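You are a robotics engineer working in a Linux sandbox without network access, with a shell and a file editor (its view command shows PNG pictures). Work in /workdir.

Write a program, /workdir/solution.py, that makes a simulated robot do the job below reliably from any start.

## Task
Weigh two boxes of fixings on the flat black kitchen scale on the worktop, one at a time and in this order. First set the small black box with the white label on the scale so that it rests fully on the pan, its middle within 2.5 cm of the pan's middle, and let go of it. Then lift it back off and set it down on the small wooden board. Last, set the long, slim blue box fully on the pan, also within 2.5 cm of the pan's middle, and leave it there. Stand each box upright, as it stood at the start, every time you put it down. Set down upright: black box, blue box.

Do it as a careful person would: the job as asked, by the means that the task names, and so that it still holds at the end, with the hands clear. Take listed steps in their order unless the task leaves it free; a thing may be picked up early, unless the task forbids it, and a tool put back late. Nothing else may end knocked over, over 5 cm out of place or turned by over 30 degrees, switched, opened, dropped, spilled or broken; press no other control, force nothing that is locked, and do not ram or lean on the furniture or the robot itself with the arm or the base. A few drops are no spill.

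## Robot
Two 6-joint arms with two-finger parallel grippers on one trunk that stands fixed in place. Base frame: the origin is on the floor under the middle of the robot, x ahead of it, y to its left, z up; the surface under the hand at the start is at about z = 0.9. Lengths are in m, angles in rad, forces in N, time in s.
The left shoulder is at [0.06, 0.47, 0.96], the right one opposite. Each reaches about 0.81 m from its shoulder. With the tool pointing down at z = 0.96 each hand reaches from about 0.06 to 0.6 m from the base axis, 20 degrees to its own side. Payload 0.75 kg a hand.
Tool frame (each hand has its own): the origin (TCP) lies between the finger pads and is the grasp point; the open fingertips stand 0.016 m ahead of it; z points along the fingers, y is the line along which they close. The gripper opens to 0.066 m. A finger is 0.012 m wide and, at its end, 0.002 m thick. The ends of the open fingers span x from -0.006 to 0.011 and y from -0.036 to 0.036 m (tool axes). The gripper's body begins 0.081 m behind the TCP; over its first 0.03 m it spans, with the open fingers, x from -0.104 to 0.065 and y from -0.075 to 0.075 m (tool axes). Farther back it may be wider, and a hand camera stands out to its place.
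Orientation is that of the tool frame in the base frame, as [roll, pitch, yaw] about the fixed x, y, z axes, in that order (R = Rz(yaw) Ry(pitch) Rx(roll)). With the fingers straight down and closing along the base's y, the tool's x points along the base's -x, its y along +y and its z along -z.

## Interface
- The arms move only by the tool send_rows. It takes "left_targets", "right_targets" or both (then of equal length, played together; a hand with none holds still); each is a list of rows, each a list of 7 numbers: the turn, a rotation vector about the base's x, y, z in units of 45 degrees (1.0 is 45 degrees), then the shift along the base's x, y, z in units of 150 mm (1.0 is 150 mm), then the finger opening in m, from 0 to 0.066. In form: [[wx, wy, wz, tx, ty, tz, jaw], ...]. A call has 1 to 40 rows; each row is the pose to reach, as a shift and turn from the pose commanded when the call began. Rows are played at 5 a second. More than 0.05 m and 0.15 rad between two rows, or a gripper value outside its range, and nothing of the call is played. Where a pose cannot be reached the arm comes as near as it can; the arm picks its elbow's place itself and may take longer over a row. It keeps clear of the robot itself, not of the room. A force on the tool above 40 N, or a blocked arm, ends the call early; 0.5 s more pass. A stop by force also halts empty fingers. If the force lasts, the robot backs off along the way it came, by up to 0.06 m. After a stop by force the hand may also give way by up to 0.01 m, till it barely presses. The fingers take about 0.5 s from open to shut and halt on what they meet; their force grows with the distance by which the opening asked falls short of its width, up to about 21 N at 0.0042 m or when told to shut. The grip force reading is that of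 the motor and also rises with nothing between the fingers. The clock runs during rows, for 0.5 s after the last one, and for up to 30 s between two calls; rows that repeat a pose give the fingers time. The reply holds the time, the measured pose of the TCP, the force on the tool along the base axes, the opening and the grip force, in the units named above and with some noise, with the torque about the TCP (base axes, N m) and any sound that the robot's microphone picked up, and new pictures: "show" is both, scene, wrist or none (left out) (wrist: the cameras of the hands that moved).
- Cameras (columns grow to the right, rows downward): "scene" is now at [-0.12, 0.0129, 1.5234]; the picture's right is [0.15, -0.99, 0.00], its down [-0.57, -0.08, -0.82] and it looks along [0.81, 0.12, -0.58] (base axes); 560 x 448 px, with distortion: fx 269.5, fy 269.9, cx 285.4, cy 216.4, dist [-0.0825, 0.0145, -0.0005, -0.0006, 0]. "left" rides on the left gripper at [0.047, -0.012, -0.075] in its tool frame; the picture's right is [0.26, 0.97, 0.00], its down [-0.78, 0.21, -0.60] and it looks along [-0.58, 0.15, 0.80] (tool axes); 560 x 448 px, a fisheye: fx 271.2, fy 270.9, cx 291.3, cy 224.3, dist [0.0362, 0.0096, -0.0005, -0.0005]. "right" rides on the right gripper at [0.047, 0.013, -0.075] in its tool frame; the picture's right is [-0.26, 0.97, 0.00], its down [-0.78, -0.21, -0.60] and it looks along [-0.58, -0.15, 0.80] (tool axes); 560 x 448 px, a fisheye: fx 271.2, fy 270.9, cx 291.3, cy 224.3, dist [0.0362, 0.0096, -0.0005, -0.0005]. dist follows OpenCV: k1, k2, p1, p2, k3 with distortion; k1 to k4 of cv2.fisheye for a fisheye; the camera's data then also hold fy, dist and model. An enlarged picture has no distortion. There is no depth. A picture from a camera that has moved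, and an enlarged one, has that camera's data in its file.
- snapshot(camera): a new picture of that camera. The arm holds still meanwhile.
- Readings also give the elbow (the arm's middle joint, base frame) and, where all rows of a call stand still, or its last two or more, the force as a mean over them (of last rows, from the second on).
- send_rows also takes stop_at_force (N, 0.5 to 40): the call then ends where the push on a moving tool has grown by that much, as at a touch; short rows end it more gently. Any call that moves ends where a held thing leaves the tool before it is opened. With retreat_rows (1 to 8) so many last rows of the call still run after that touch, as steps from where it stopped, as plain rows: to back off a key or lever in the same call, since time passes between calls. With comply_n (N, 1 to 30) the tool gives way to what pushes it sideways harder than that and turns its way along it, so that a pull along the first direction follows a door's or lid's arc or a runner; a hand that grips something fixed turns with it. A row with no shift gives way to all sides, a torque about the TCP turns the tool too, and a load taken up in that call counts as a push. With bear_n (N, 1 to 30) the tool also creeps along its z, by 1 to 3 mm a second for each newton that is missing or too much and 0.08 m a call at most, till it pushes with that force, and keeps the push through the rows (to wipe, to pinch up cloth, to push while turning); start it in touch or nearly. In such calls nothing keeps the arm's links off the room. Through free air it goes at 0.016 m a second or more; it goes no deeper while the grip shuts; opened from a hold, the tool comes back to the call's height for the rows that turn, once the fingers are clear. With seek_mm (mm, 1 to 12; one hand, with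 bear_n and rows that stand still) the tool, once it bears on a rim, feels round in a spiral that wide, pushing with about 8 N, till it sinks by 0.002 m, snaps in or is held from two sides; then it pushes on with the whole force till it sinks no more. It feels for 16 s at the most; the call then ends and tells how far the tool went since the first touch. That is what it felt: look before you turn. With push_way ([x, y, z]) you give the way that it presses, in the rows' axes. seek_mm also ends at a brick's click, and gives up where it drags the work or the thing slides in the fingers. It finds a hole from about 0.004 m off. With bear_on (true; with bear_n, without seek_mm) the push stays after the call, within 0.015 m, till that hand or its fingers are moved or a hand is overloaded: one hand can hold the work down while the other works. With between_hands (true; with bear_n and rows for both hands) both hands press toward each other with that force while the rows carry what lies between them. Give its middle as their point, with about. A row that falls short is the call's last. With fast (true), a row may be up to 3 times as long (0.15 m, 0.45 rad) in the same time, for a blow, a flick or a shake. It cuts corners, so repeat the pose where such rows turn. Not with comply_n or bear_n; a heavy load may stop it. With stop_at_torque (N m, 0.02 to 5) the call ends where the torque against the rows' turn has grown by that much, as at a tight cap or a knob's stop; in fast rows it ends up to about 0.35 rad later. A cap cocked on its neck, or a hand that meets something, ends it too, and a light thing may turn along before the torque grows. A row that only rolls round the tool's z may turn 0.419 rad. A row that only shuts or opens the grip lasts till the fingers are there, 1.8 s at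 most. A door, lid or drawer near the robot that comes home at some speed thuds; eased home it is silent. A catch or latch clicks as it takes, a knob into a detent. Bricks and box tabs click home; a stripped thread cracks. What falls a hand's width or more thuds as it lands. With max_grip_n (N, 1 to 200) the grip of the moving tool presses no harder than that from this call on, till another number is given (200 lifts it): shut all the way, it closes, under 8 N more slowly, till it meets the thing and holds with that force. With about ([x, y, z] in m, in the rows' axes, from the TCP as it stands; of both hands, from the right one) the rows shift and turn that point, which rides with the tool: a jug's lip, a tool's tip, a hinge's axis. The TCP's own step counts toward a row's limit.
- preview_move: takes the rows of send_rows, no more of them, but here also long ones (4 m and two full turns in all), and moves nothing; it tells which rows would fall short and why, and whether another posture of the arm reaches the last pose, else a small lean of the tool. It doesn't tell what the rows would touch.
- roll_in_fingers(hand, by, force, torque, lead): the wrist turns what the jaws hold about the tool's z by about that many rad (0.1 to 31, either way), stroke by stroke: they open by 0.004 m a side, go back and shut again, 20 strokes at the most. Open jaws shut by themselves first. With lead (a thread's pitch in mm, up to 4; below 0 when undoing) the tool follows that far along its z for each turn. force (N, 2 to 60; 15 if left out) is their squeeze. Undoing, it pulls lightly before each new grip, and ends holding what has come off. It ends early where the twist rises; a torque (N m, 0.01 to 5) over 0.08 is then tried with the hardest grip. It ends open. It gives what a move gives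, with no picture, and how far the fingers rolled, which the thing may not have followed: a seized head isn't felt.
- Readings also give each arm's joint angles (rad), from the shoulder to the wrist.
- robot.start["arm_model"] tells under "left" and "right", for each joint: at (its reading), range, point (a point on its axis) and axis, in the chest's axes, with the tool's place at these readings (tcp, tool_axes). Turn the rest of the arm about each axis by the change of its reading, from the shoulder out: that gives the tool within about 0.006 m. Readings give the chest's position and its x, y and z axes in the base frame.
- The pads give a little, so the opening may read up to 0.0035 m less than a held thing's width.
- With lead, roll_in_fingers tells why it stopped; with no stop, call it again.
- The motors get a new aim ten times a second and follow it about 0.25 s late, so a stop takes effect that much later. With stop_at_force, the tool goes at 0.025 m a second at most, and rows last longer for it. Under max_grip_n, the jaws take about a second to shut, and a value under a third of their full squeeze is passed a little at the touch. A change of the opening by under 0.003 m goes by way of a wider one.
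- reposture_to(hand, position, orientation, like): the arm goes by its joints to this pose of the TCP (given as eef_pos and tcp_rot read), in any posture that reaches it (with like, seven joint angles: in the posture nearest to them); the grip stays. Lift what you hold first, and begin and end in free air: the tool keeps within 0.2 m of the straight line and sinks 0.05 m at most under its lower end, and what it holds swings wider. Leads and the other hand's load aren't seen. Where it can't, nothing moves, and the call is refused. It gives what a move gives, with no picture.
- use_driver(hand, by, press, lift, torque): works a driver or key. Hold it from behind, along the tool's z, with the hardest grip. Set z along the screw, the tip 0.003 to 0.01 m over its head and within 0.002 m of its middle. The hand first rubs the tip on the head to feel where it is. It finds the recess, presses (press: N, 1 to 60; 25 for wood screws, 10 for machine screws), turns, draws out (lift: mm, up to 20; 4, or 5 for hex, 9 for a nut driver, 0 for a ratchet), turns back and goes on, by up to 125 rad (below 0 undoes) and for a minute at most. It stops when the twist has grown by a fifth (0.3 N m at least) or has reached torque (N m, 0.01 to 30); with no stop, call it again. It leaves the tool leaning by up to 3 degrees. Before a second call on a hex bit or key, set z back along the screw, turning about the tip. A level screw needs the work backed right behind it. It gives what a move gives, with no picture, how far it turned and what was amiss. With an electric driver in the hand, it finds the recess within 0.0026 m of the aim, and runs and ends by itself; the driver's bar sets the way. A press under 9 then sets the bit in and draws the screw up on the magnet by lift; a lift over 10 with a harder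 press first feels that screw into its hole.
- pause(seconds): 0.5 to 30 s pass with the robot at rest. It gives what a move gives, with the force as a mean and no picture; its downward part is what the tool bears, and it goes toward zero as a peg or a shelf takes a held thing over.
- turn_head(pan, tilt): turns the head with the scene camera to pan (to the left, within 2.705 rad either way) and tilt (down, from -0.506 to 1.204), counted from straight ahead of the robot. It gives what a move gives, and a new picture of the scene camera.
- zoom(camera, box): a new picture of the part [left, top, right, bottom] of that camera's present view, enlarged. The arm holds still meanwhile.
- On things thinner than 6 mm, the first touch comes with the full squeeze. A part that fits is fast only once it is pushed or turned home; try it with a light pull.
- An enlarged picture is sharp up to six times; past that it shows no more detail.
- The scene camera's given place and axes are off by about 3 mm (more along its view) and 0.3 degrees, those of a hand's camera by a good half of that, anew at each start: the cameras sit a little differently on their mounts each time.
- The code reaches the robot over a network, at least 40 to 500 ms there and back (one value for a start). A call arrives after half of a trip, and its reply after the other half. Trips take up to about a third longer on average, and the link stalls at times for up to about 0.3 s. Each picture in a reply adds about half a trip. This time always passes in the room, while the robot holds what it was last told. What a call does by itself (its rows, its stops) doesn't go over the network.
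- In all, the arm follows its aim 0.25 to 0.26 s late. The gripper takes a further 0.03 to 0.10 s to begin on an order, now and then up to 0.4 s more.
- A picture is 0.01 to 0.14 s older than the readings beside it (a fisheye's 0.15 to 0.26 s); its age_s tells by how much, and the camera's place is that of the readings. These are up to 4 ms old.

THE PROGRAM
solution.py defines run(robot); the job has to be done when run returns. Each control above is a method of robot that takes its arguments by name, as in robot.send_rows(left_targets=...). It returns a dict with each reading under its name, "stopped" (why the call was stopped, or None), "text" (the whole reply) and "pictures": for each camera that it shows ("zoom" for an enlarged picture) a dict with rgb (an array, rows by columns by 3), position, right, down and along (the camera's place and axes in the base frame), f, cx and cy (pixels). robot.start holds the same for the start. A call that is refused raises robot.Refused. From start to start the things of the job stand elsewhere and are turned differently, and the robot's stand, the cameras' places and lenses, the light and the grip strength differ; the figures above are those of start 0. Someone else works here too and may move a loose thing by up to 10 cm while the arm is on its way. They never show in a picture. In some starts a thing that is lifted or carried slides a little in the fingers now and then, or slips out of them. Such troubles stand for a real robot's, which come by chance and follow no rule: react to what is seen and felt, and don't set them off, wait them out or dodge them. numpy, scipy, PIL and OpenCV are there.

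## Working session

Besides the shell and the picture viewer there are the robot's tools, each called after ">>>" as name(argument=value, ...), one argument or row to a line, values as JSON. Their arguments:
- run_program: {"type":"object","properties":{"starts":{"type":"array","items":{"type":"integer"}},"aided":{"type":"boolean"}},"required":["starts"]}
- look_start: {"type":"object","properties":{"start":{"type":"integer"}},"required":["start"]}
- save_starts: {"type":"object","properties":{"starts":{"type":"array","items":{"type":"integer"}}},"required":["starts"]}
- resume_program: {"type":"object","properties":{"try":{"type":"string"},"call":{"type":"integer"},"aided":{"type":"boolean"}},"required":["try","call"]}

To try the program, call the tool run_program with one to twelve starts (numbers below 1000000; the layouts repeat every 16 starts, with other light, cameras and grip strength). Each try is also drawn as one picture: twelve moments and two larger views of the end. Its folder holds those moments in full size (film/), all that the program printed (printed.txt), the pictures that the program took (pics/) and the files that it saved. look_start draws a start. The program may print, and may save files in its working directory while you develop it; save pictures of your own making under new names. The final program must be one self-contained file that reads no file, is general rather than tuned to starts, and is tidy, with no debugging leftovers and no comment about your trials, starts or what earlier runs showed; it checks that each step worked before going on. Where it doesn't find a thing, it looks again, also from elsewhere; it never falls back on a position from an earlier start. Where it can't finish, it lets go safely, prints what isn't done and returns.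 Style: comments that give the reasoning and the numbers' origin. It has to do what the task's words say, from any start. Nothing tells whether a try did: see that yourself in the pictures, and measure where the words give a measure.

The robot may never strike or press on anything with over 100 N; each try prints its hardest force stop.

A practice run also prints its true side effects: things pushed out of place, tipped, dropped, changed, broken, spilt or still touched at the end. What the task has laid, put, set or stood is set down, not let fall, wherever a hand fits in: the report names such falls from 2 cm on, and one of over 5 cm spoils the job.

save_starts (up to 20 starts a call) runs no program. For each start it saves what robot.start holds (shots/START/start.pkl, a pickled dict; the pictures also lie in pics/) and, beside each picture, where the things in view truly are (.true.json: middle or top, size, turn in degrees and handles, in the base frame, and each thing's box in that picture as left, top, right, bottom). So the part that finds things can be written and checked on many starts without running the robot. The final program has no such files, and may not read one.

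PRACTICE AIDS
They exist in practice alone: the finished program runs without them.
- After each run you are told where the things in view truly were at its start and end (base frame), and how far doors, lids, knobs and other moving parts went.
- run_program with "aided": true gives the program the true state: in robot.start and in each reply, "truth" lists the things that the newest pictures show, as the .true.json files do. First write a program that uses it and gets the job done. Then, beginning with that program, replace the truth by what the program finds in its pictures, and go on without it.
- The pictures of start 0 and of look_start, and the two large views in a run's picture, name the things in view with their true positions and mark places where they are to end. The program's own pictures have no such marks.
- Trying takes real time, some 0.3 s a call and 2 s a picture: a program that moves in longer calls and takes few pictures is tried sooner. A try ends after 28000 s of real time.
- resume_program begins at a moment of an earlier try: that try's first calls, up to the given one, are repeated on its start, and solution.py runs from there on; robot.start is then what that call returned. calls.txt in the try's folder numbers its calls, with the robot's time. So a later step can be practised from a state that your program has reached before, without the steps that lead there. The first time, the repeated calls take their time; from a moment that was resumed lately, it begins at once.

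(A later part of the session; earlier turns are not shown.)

View /workdir/pics/hand.png

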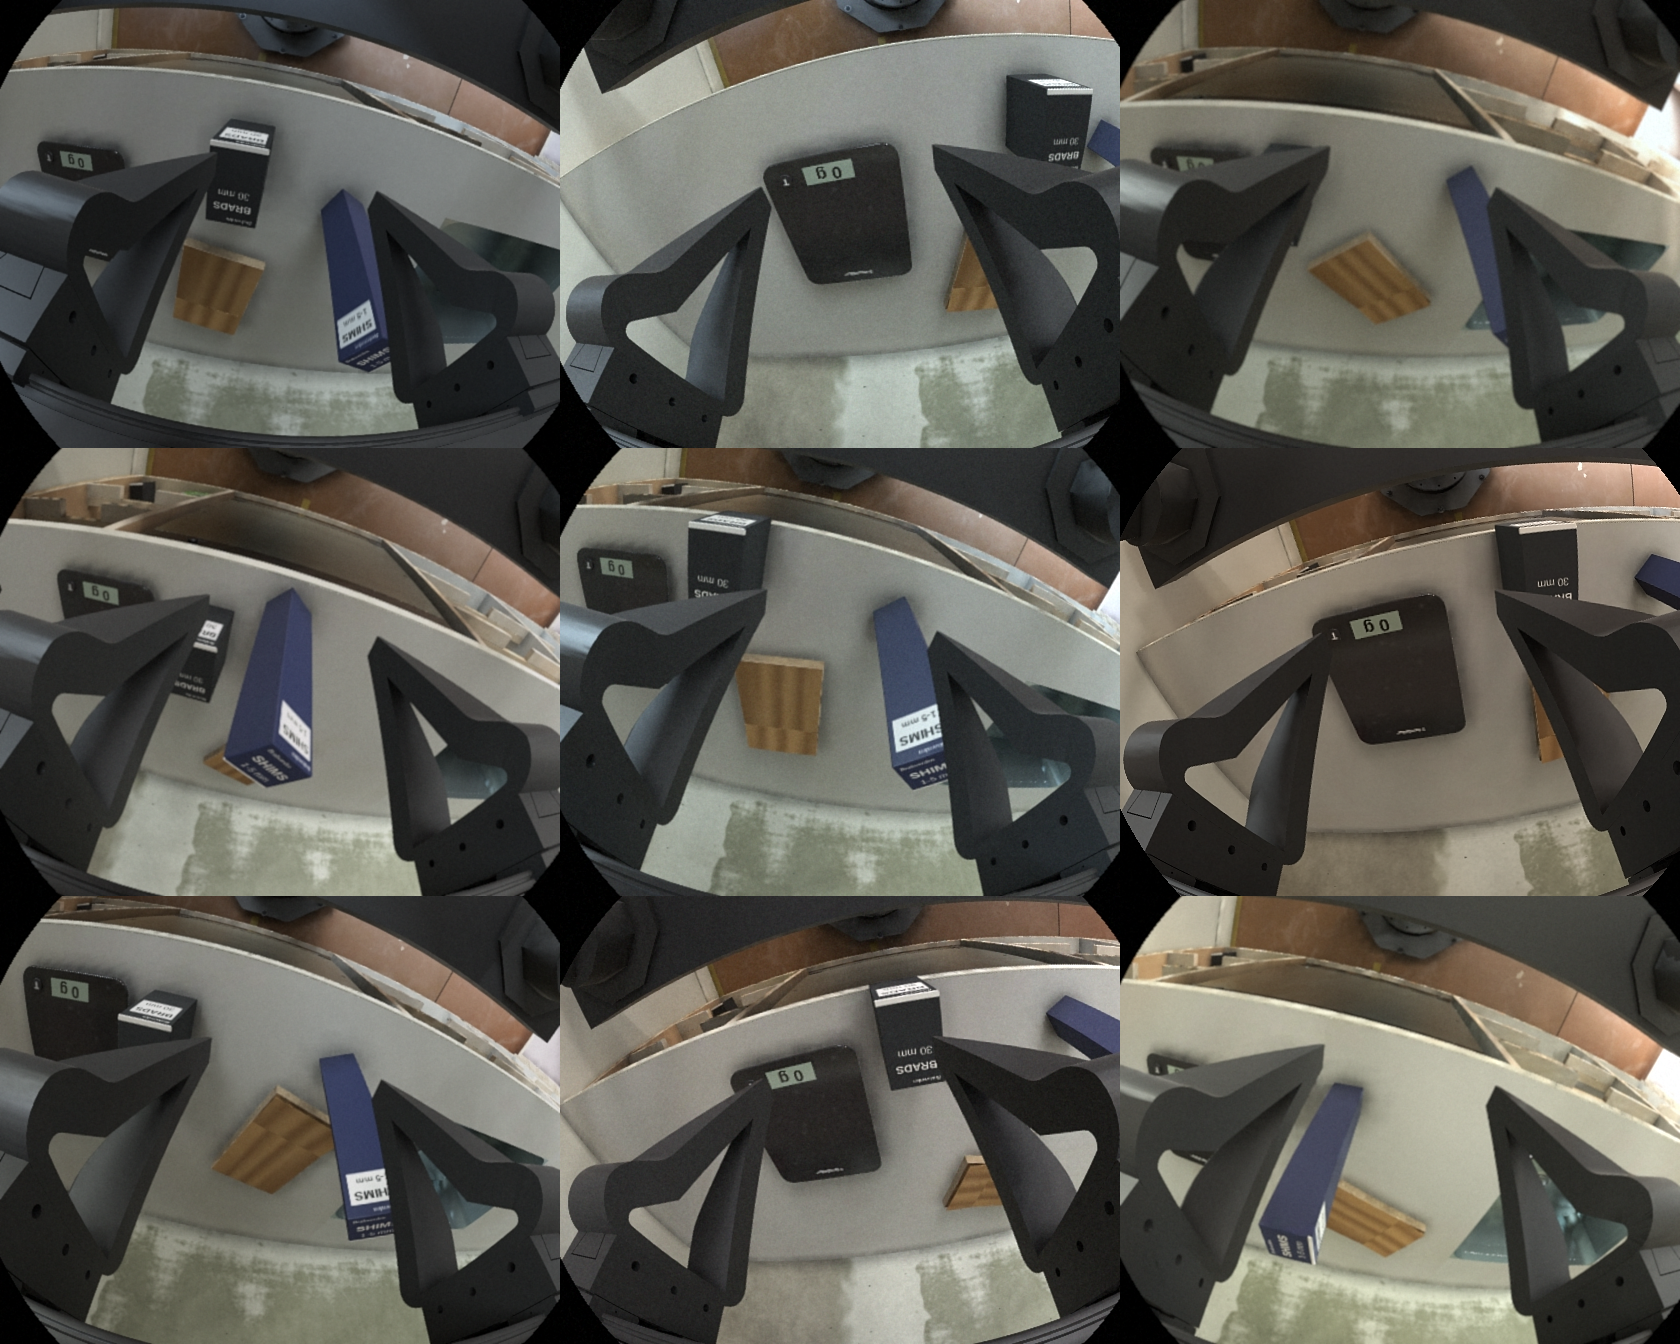

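```bash
mkdir -p /workdir/dev; cd /workdir; cat > dev/tk.py <<'E'
import json,pickle,numpy as np,cv2
from scipy.spatial.transform import Rotation as Rot
from PIL import Image
def truth(s):
    th={}
    for c in ('scene','left','right'):
        for t in json.load(open(f'/workdir/shots/{s}/pics/000_{c}.true.json'))['things']: th[t['name']]=t
    return th
def start(s): return pickle.load(open(f'/workdir/shots/{s}/start.pkl','rb'))
def project(p,X):
    R=np.array([p['right'],p['down'],p['along']]); c=(np.asarray(X)-p['position'])@R.T
    d=p.get('dist'); m=p.get('model')
    if m=='fisheye':
        r=np.hypot(c[...,0],c[...,1])+1e-12; t=np.arctan2(r,c[...,2]); t2=t*t
        k=t*(1+t2*(d[0]+t2*(d[1]+t2*(d[2]+t2*d[3]))))/r
        x,y=c[...,0]*k,c[...,1]*k
    else:
        x,y=c[...,0]/c[...,2],c[...,1]/c[...,2]
        if d is not None:
            r2=x*x+y*y;k=1+r2*(d[0]+r2*(d[1]+r2*d[4]))
            x,y=x*k+2*d[2]*x*y+d[3]*(r2+2*x*x),y*k+d[2]*(r2+2*y*y)+2*d[3]*x*y
    return np.stack([p['f']*x+p['cx'],p.get('fy',p['f'])*y+p['cy']],-1)
def corners(c,size,yaw):
    s=np.array([[i,j,k] for i in(-1,1) for j in(-1,1) for k in(-1,1)])*np.array(size)/2
    return Rot.from_euler('z',yaw,degrees=True).apply(s)+c
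EDGES=[(a,b) for a in range(8) for b in range(a+1,8) if bin(a^b).count('1')==1]
def draw(im,p,t,sc=1,col=(0,255,0)):
    C=corners(t['centre'],t['size'],t['yaw'])
    for a,b in EDGES:
        u=(project(p,np.linspace(C[a],C[b],10))+.5)*sc-.5
        cv2.polylines(im,[np.round(u*16).astype(np.int32)],False,col,1,cv2.LINE_AA,4)
NAMES=['brad box','shim box','kitchen scale','veneered panel']
E
cat > dev/ov.py <<'E'
from tk import *
out=np.zeros((1344,1680,3),np.uint8)
for i,(s,c) in enumerate([(0,'left'),(0,'right'),(2,'left'),(3,'left'),(7,'left'),(7,'right'),(10,'left'),(12,'right'),(14,'left')]):
    p=start(s)['pictures'][c]; im=p['rgb'].copy(); th=truth(s)
    for n in NAMES: draw(im,p,th[n])
    out[(i//3)*448:(i//3+1)*448,(i%3)*560:(i%3+1)*560]=im
Image.fromarray(out).save('/workdir/pics/hand.png')
E
cd dev; python3 ov.py
```

```text
(no output)
```

View /workdir/pics/hand.png

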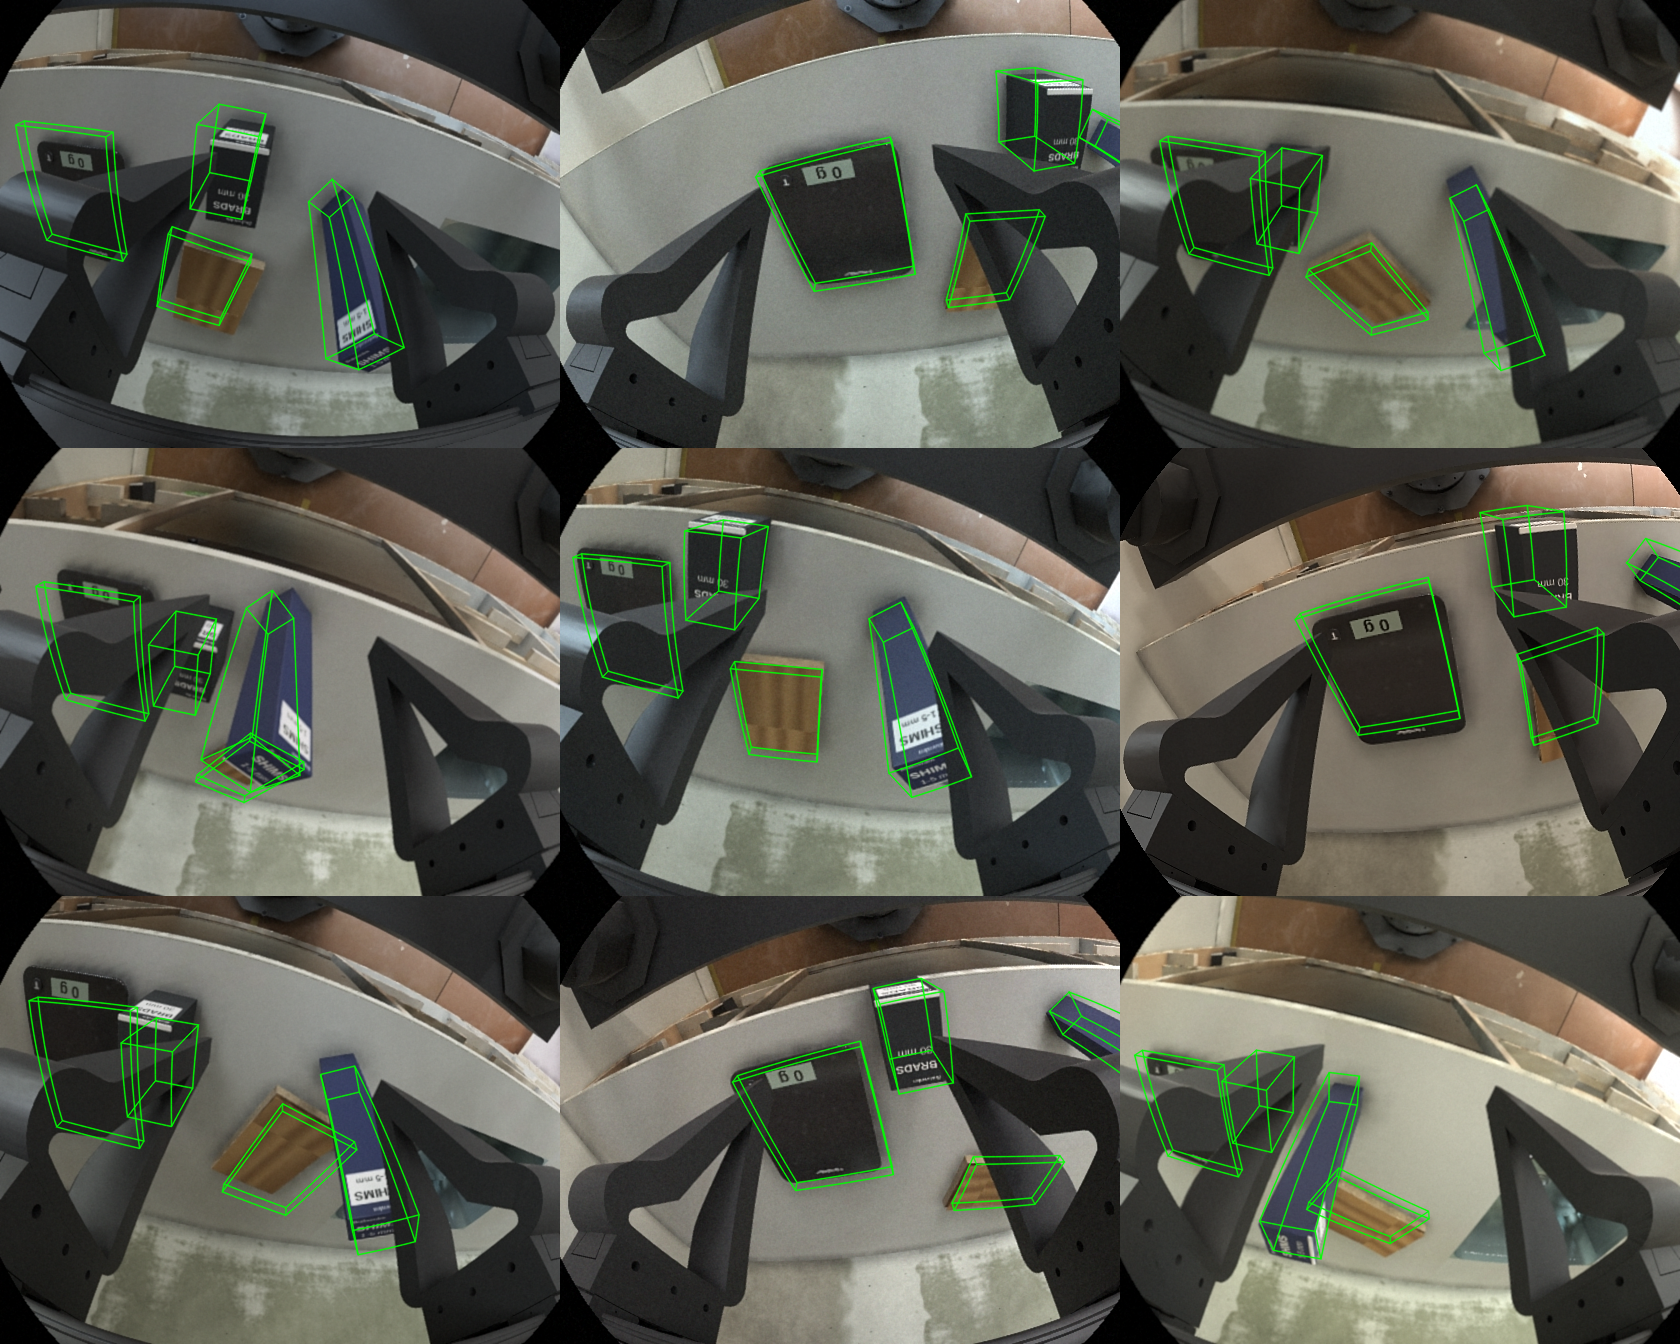

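```bash
cd /workdir; cat > solution.py <<'E'
import numpy as np, pickle, time
from scipy.spatial.transform import Rotation as Rot
def run(robot):
    s=robot.start
    log=[s]
    rows={}
    for h,sg in (('left',1),('right',-1)):
        p=np.array(s[h+'_eef_pos']); sh=np.array([.06,.47*sg,0])
        d=(sh-p); d[2]=0; d/=np.linalg.norm(d)
        a=d*.06+[0,0,.04]
        b=np.array([.27,.47*sg,1.17])-p
        pts=[a*k/3 for k in (1,2,3)]+[a+(b-a)*k/12 for k in range(1,13)]
        rows[h+'_targets']=[[0,0,0,*(q/.15),.066] for q in pts]
    print(robot.preview_move(**rows))
    r=robot.send_rows(**rows,show='both'); log.append(r); print(r['text']); print(r.keys())
    r=robot.turn_head(pan=0,tilt=.75); log.append(r); print(r['text'])
    print(r.get('truth'))
    T=r['truth']
    if isinstance(T,dict): T=T.get('things',T)
    for t in T:
        if t['name'] in ('brad box','shim box','kitchen scale','veneered panel'):
            l,u,rr,b=t['box']; cx,cy=(l+rr)/2,(u+b)/2
            z=robot.zoom(camera='scene',box=[int(cx-60),int(cy-48),int(cx+60),int(cy+48)]); log.append(z); print(z['text']); print({k:v for k,v in z['pictures']['zoom'].items() if k!='rgb'},z['pictures']['zoom']['rgb'].shape)
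    z=robot.zoom(camera='left',box=[150,80,450,320]); log.append(z); print(z['text']); print({k:v for k,v in z['pictures']['zoom'].items() if k!='rgb'},z['pictures']['zoom']['rgb'].shape)
    z=robot.zoom(camera='scene',box=[150,150,450,250]); log.append(z); print(z['text']); print({k:v for k,v in z['pictures']['zoom'].items() if k!='rgb'},z['pictures']['zoom']['rgb'].shape)
    r=robot.turn_head(pan=-.9,tilt=.5); log.append(r)
    z=robot.zoom(camera='scene',box=[140,90,420,314]); log.append(z)
    r=robot.turn_head(pan=0,tilt=.2); log.append(r)
    pickle.dump(log,open('log.pkl','wb'))
E
```

```text
(no output)
```

>>> run_program(
  starts=[3],
  aided=true,
)

```text
start 3: the program crashed; ended at 5 s after 3 calls; force stops 0; side effects: none; picture: runs/002_start3/film.png
truly, at the start (base frame, m): brad box middle [0.427, 0.024, 0.942], turned -90.0 degrees; kitchen scale pan top [0.498, -0.14, 0.918], turned -90.0 degrees; veneered panel middle [0.704, 0.141, 0.909], turned 152.0 degrees; shim box middle [0.358, 0.117, 1.01], turned 49.0 degrees; kitchen scale tare button middle [0.394, -0.195, 0.919], slid to -0.0 (shut 0.0, open 0.002); kitchen scale middle [0.48, -0.14, 0.909], turned -90.0 degrees; dishwasher start button middle [0.343, -0.058, 0.78], slid to -0.0 (shut 0.0, open 0.004)
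truly, at the end (base frame, m): brad box middle [0.427, 0.024, 0.942], turned -90.0 degrees; kitchen scale pan top [0.498, -0.14, 0.918], turned -90.0 degrees; veneered panel middle [0.704, 0.141, 0.909], turned 152.0 degrees; shim box middle [0.358, 0.117, 1.01], turned 49.0 degrees; kitchen scale tare button middle [0.394, -0.195, 0.919], slid to -0.0 (shut 0.0, open 0.002); screw clamp middle [0.649, 0.438, 1.471], turned -90.0 degrees
truly, parts that move: kitchen scale tare button slides from 0 (shut) to 2 (open) mm: -0 at the start, -0 to -0 on the way, -0 at the end; dishwasher start button slides from 0 (shut) to 4 (open) mm: -0 at the start, -0 to -0 on the way, -0 at the end
[0.0, 1.0, 0.0], [0.0, 0.0, 1.0]]
head pan, tilt: [0.033, 0.719]
dict_keys(['stopped', 'text', 'time', 'left_eef_pos', 'left_tcp_rot', 'left_ft_force', 'left_torque', 'left_width', 'left_grip_force', 'left_joint angles', 'left_elbow', 'right_eef_pos', 'right_tcp_rot', 'right_ft_force', 'right_torque', 'right_width', 'right_grip_force', 'right_joint angles', 'right_elbow', "left joints allow a turn about the tool's z of", "right joints allow a turn about the tool's z of", 'chest position', 'chest axes', 'head pan, tilt', 'truth', 'pictures'])
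time: 4.7
left_eef_pos: [0.2708, 0.472, 1.174]
left_tcp_rot: [-3.136, -0.011, -3.142]
left_ft_force: [5.3, -1.9, 2.8]
left_torque: [0.12, -0.31, 0.07]
left_width: 0.066
left_grip_force: 0.0
left_joint angles: [-0.014, -0.407, 0.0, 1.585, 0.005, 1.976, -0.012]
left_elbow: [-0.0041, 0.469, 1.2588]
right_eef_pos: [0.2741, -0.4711, 1.1743]
right_tcp_rot: [3.136, -0.012, 3.14]
right_ft_force: [9.2, 0.6, 6.2]
right_torque: [-0.13, -0.4, -0.12]
right_width: 0.066
right_grip_force: 0.2
right_joint angles: [-0.01, -0.394, 0.0, 1.576, 0.005, 1.976, -0.007]
right_elbow: [-0.001, -0.4689, 1.2601]
chest position: [-0.0001, 0.0002, 0.9601]
chest axes: [[1.0, 0.0, 0.0], [0.0, 1.0, 0.0], [0.0, 0.0, 1.0]]
head pan, tilt: [0.0, 0.749]
[{'name': 'brad box', 'centre': [0.427, 0.024, 0.942], 'size': [0.055, 0.09, 0.085], 'yaw': -90.0, 'tilt': 0, 'foot_top_z': [0.9, 0.985]}, {'name': 'kitchen scale pan', 'top': [0.498, -0.14, 0.918], 'size': [0.146, 0.14], 'yaw': -90.0}, {'name': 'veneered panel', 'centre': [0.704, 0.141, 0.909], 'size': [0.2, 0.13, 0.018], 'yaw': 152.0, 'tilt': 0, 'foot_top_z': [0.9, 0.918]}, {'name': 'shim box', 'centre': [0.358, 0.117, 1.01], 'size': [0.045, 0.04, 0.22], 'yaw': 49.0, 'tilt': 0, 'foot_top_z': [0.9, 1.12]}, {'name': 'kitchen scale tare button', 'centre': [0.394, -0.195, 0.919], 'handles': [[0.394, -0.195, 0.921]], 'moves': 'slides', 'axis': [0.0, 0.0, -1.0], 'now': -0.0, 'shut_open': [0.0, 0.002]}, {'name': 'screw clamp', 'centre': [0.649, 0.438, 1.471], 'size': [0.022, 0.082, 0.196], 'yaw': -90.0, 'tilt': 1, 'foot_top_z': [1.372, 1.57]}]
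Traceback (most recent call last):
  File "solution.py", line 22, in run
    l,u,rr,b=t['box']; cx,cy=(l+rr)/2,(u+b)/2
             ~^^^^^^^
KeyError: 'box'
```

```bash
cd /workdir; head -c 1500 runs/002_start3/printed.txt; ls -R runs/002_start3; python3 - <<'E'
s=open('solution.py').read()
s=s.replace("l,u,rr,b=t['box']; cx,cy=(l+rr)/2,(u+b)/2","p=r['pictures']['scene']; c=np.array([p['right'],p['down'],p['along']])@(np.array(t['centre'])-p['position']); cx,cy=p['f']*c[0]/c[2]+p['cx'],p['f']*c[1]/c[2]+p['cy']")
open('solution.py','w').write(s)
E
```

```text
{'stopped': None, 'text': 'every row is in reach', 'every row is in reach': '', 'truth': [{'name': 'brad box', 'centre': [0.427, 0.024, 0.942], 'size': [0.055, 0.09, 0.085], 'yaw': -90.0, 'tilt': 0, 'foot_top_z': [0.9, 0.985]}, {'name': 'kitchen scale pan', 'top': [0.498, -0.14, 0.918], 'size': [0.146, 0.14], 'yaw': -90.0}, {'name': 'veneered panel', 'centre': [0.704, 0.141, 0.909], 'size': [0.2, 0.13, 0.018], 'yaw': 152.0, 'tilt': 0, 'foot_top_z': [0.9, 0.918]}, {'name': 'shim box', 'centre': [0.358, 0.117, 1.01], 'size': [0.045, 0.04, 0.22], 'yaw': 49.0, 'tilt': 0, 'foot_top_z': [0.9, 1.12]}, {'name': 'kitchen scale tare button', 'centre': [0.394, -0.195, 0.919], 'handles': [[0.394, -0.195, 0.921]], 'moves': 'slides', 'axis': [0.0, 0.0, -1.0], 'now': -0.0, 'shut_open': [0.0, 0.002]}, {'name': 'kitchen scale', 'centre': [0.48, -0.14, 0.909], 'size': [0.17, 0.22, 0.018], 'yaw': -90.0, 'tilt': 0, 'foot_top_z': [0.9, 0.918]}, {'name': 'dishwasher start button', 'centre': [0.343, -0.058, 0.78], 'handles': [[0.338, -0.058, 0.78]], 'moves': 'slides', 'axis': [1.0, 0.0, 0.0], 'now': -0.0, 'shut_open': [0.0, 0.004]}], 'pictures': {}}
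time: 3.6
left_eef_pos: [0.2709, 0.4706, 1.1741]
left_tcp_rot: [-3.136, -0.011, 3.14]
left_ft_force: [5.0, -0.5, 1.3]
left_torque: [0.08, -0.32, 0.03]
left_width: 0.066
left_grip_force: 0.0
left_joint angles: [-0.007, -0.407, 0.0, 1.585, 0.005, 1.976, -0.009]
left_elbow: [-0.0037, 0.47, 1.2592]
right_eef_pos: [0.2744, -0.47, 1.1742]
right_tcp_rot: [3.13runs/002_start3:
calls.txt
film
film.png
pics
printed.txt
solution.py

runs/002_start3/film:
00_0s.png
01_0s.png
02_4s.png
03_4s.png
04_4s.png
05_4s.png
06_5s.png
07_5s.png
08_5s.png
09_5s.png
10_5s.png
11_5s.png

runs/002_start3/pics:
000_left.json
000_left.png
000_right.json
000_right.png
000_scene.json
000_scene.png
002_left.json
002_left.png
002_right.json
002_right.png
002_scene.json
002_scene.png
003_scene.json
003_scene.png
```

>>> run_program(
  starts=[3],
  aided=true,
)

```text
start 3: the program ran to its end; ended at 9 s after 11 calls; force stops 0; side effects: none; picture: runs/003_start3/film.png
truly, at the start (base frame, m): brad box middle [0.427, 0.024, 0.942], turned -90.0 degrees; kitchen scale pan top [0.498, -0.14, 0.918], turned -90.0 degrees; veneered panel middle [0.704, 0.141, 0.909], turned 152.0 degrees; shim box middle [0.358, 0.117, 1.01], turned 49.0 degrees; kitchen scale tare button middle [0.394, -0.195, 0.919], slid to -0.0 (shut 0.0, open 0.002); kitchen scale middle [0.48, -0.14, 0.909], turned -90.0 degrees; dishwasher start button middle [0.343, -0.058, 0.78], slid to -0.0 (shut 0.0, open 0.004)
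truly, at the end (base frame, m): brad box middle [0.427, 0.024, 0.942], turned -90.0 degrees; kitchen scale pan top [0.498, -0.14, 0.918], turned -90.0 degrees; veneered panel middle [0.704, 0.141, 0.909], turned 152.0 degrees; shim box middle [0.358, 0.117, 1.01], turned 49.0 degrees; kitchen scale tare button middle [0.394, -0.195, 0.919], slid to -0.0 (shut 0.0, open 0.002); screw clamp middle [0.649, 0.438, 1.471], turned -90.0 degrees
truly, parts that move: kitchen scale tare button slides from 0 (shut) to 2 (open) mm: -0 at the start, -0 to -0 on the way, -0 at the end; dishwasher start button slides from 0 (shut) to 4 (open) mm: -0 at the start, -0 to -0 on the way, -0 at the end
1]
chest axes: [[1.0, 0.0, 0.0], [0.0, 1.0, 0.0], [0.0, 0.0, 1.0]]
head pan, tilt: [0.0, 0.749]
[{'name': 'brad box', 'centre': [0.427, 0.024, 0.942], 'size': [0.055, 0.09, 0.085], 'yaw': -90.0, 'tilt': 0, 'foot_top_z': [0.9, 0.985]}, {'name': 'kitchen scale pan', 'top': [0.498, -0.14, 0.918], 'size': [0.146, 0.14], 'yaw': -90.0}, {'name': 'veneered panel', 'centre': [0.704, 0.141, 0.909], 'size': [0.2, 0.13, 0.018], 'yaw': 152.0, 'tilt': 0, 'foot_top_z': [0.9, 0.918]}, {'name': 'shim box', 'centre': [0.358, 0.117, 1.01], 'size': [0.045, 0.04, 0.22], 'yaw': 49.0, 'tilt': 0, 'foot_top_z': [0.9, 1.12]}, {'name': 'kitchen scale tare button', 'centre': [0.394, -0.195, 0.919], 'handles': [[0.394, -0.195, 0.921]], 'moves': 'slides', 'axis': [0.0, 0.0, -1.0], 'now': -0.0, 'shut_open': [0.0, 0.002]}, {'name': 'screw clamp', 'centre': [0.649, 0.438, 1.471], 'size': [0.022, 0.082, 0.196], 'yaw': -90.0, 'tilt': 1, 'foot_top_z': [1.372, 1.57]}]
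4.61 times; it has an f, cx and cy of its own
{'position': array([-0.124 , -0.    ,  1.5121]), 'right': array([ 2.e-04, -1.e+00,  0.e+00]), 'down': array([-6.804e-01, -1.000e-04, -7.328e-01]), 'along': array([ 7.328e-01,  1.000e-04, -6.804e-01]), 'f': 1279.8, 'cx': 319.1, 'cy': 154.5, 'age_s': 0.098} (445, 560, 3)
4.58 times; it has an f, cx and cy of its own
{'position': array([-0.124 , -0.    ,  1.5121]), 'right': array([ 2.e-04, -1.e+00,  0.e+00]), 'down': array([-6.804e-01, -1.000e-04, -7.328e-01]), 'along': array([ 7.328e-01,  1.000e-04, -6.804e-01]), 'f': 1270.0, 'cx': 463.7, 'cy': 377.8, 'age_s': 0.101} (445, 560, 3)
4.58 times; it has an f, cx and cy of its own
{'position': array([-0.124 , -0.    ,  1.5121]), 'right': array([ 1.e-04, -1.e+00,  0.e+00]), 'down': array([-6.804e-01, -1.000e-04, -7.328e-01]), 'along': array([ 7.328e-01,  1.000e-04, -6.804e-01]), 'f': 1270.0, 'cx': 500.7, 'cy': 149.9, 'age_s': 0.08} (445, 560, 3)
1.54 times; it has an f, cx and cy of its own
{'position': array([0.2246, 0.4596, 1.2506]), 'right': array([-0.2565,  0.9666, -0.0018]), 'down': array([0.7816, 0.2084, 0.5878]), 'along': array([ 0.5685,  0.1494, -0.809 ]), 'f': 416.5, 'cx': 259.9, 'cy': 330.8, 'age_s': 0.186} (560, 560, 3)
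1.81 times; it has an f, cx and cy of its own
{'position': array([-0.124 , -0.    ,  1.5121]), 'right': array([ 1.e-04, -1.e+00,  0.e+00]), 'down': array([-6.804e-01, -1.000e-04, -7.328e-01]), 'along': array([ 7.328e-01,  1.000e-04, -6.804e-01]), 'f': 502.7, 'cx': 251.0, 'cy': 253.3, 'age_s': 0.097} (445, 560, 3)
```

```bash
cd /workdir; cat runs/003_start3/calls.txt | cut -c1-200; grep -n "allow" runs/003_start3/printed.txt | cut -c1-200; cat > dev/sheet.py <<'E'
import sys
from PIL import Image, ImageDraw
out=sys.argv[1]; fs=sys.argv[2:]
n=3; rows=(len(fs)+n-1)//n
im=Image.new('RGB',(560*n,448*rows))
for i,f in enumerate(fs):
    a=Image.open(f).convert('RGB'); a.thumbnail((560,448)); ImageDraw.Draw(a).text((2,2),f.split('/')[-1],fill=(255,255,0))
    im.paste(a,((i%n)*560,(i//n)*448))
im.save(out)
E
python3 dev/sheet.py pics/s.png runs/003_start3/pics/00[3-7]*.png runs/003_start3/pics/009*.png runs/003_start3/pics/01*.png runs/003_start3/film/11*
```

```text
1 0.1 s preview_move
2 3.6 s send_rows
3 4.7 s turn_head
4 4.8 s zoom
5 4.9 s zoom
6 5.0 s zoom
7 5.0 s zoom
8 5.1 s zoom
9 6.8 s turn_head
10 6.9 s zoom
11 8.5 s turn_head
19:left joints allow a turn about the tool's z of: [2.967, -2.967]
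20:right joints allow a turn about the tool's z of: [2.967, -2.967]
24:dict_keys(['stopped', 'text', 'time', 'left_eef_pos', 'left_tcp_rot', 'left_ft_force', 'left_torque', 'left_width', 'left_grip_force', 'left_joint angles', 'left_elbow', 'right_eef_pos', 'right_tcp
```

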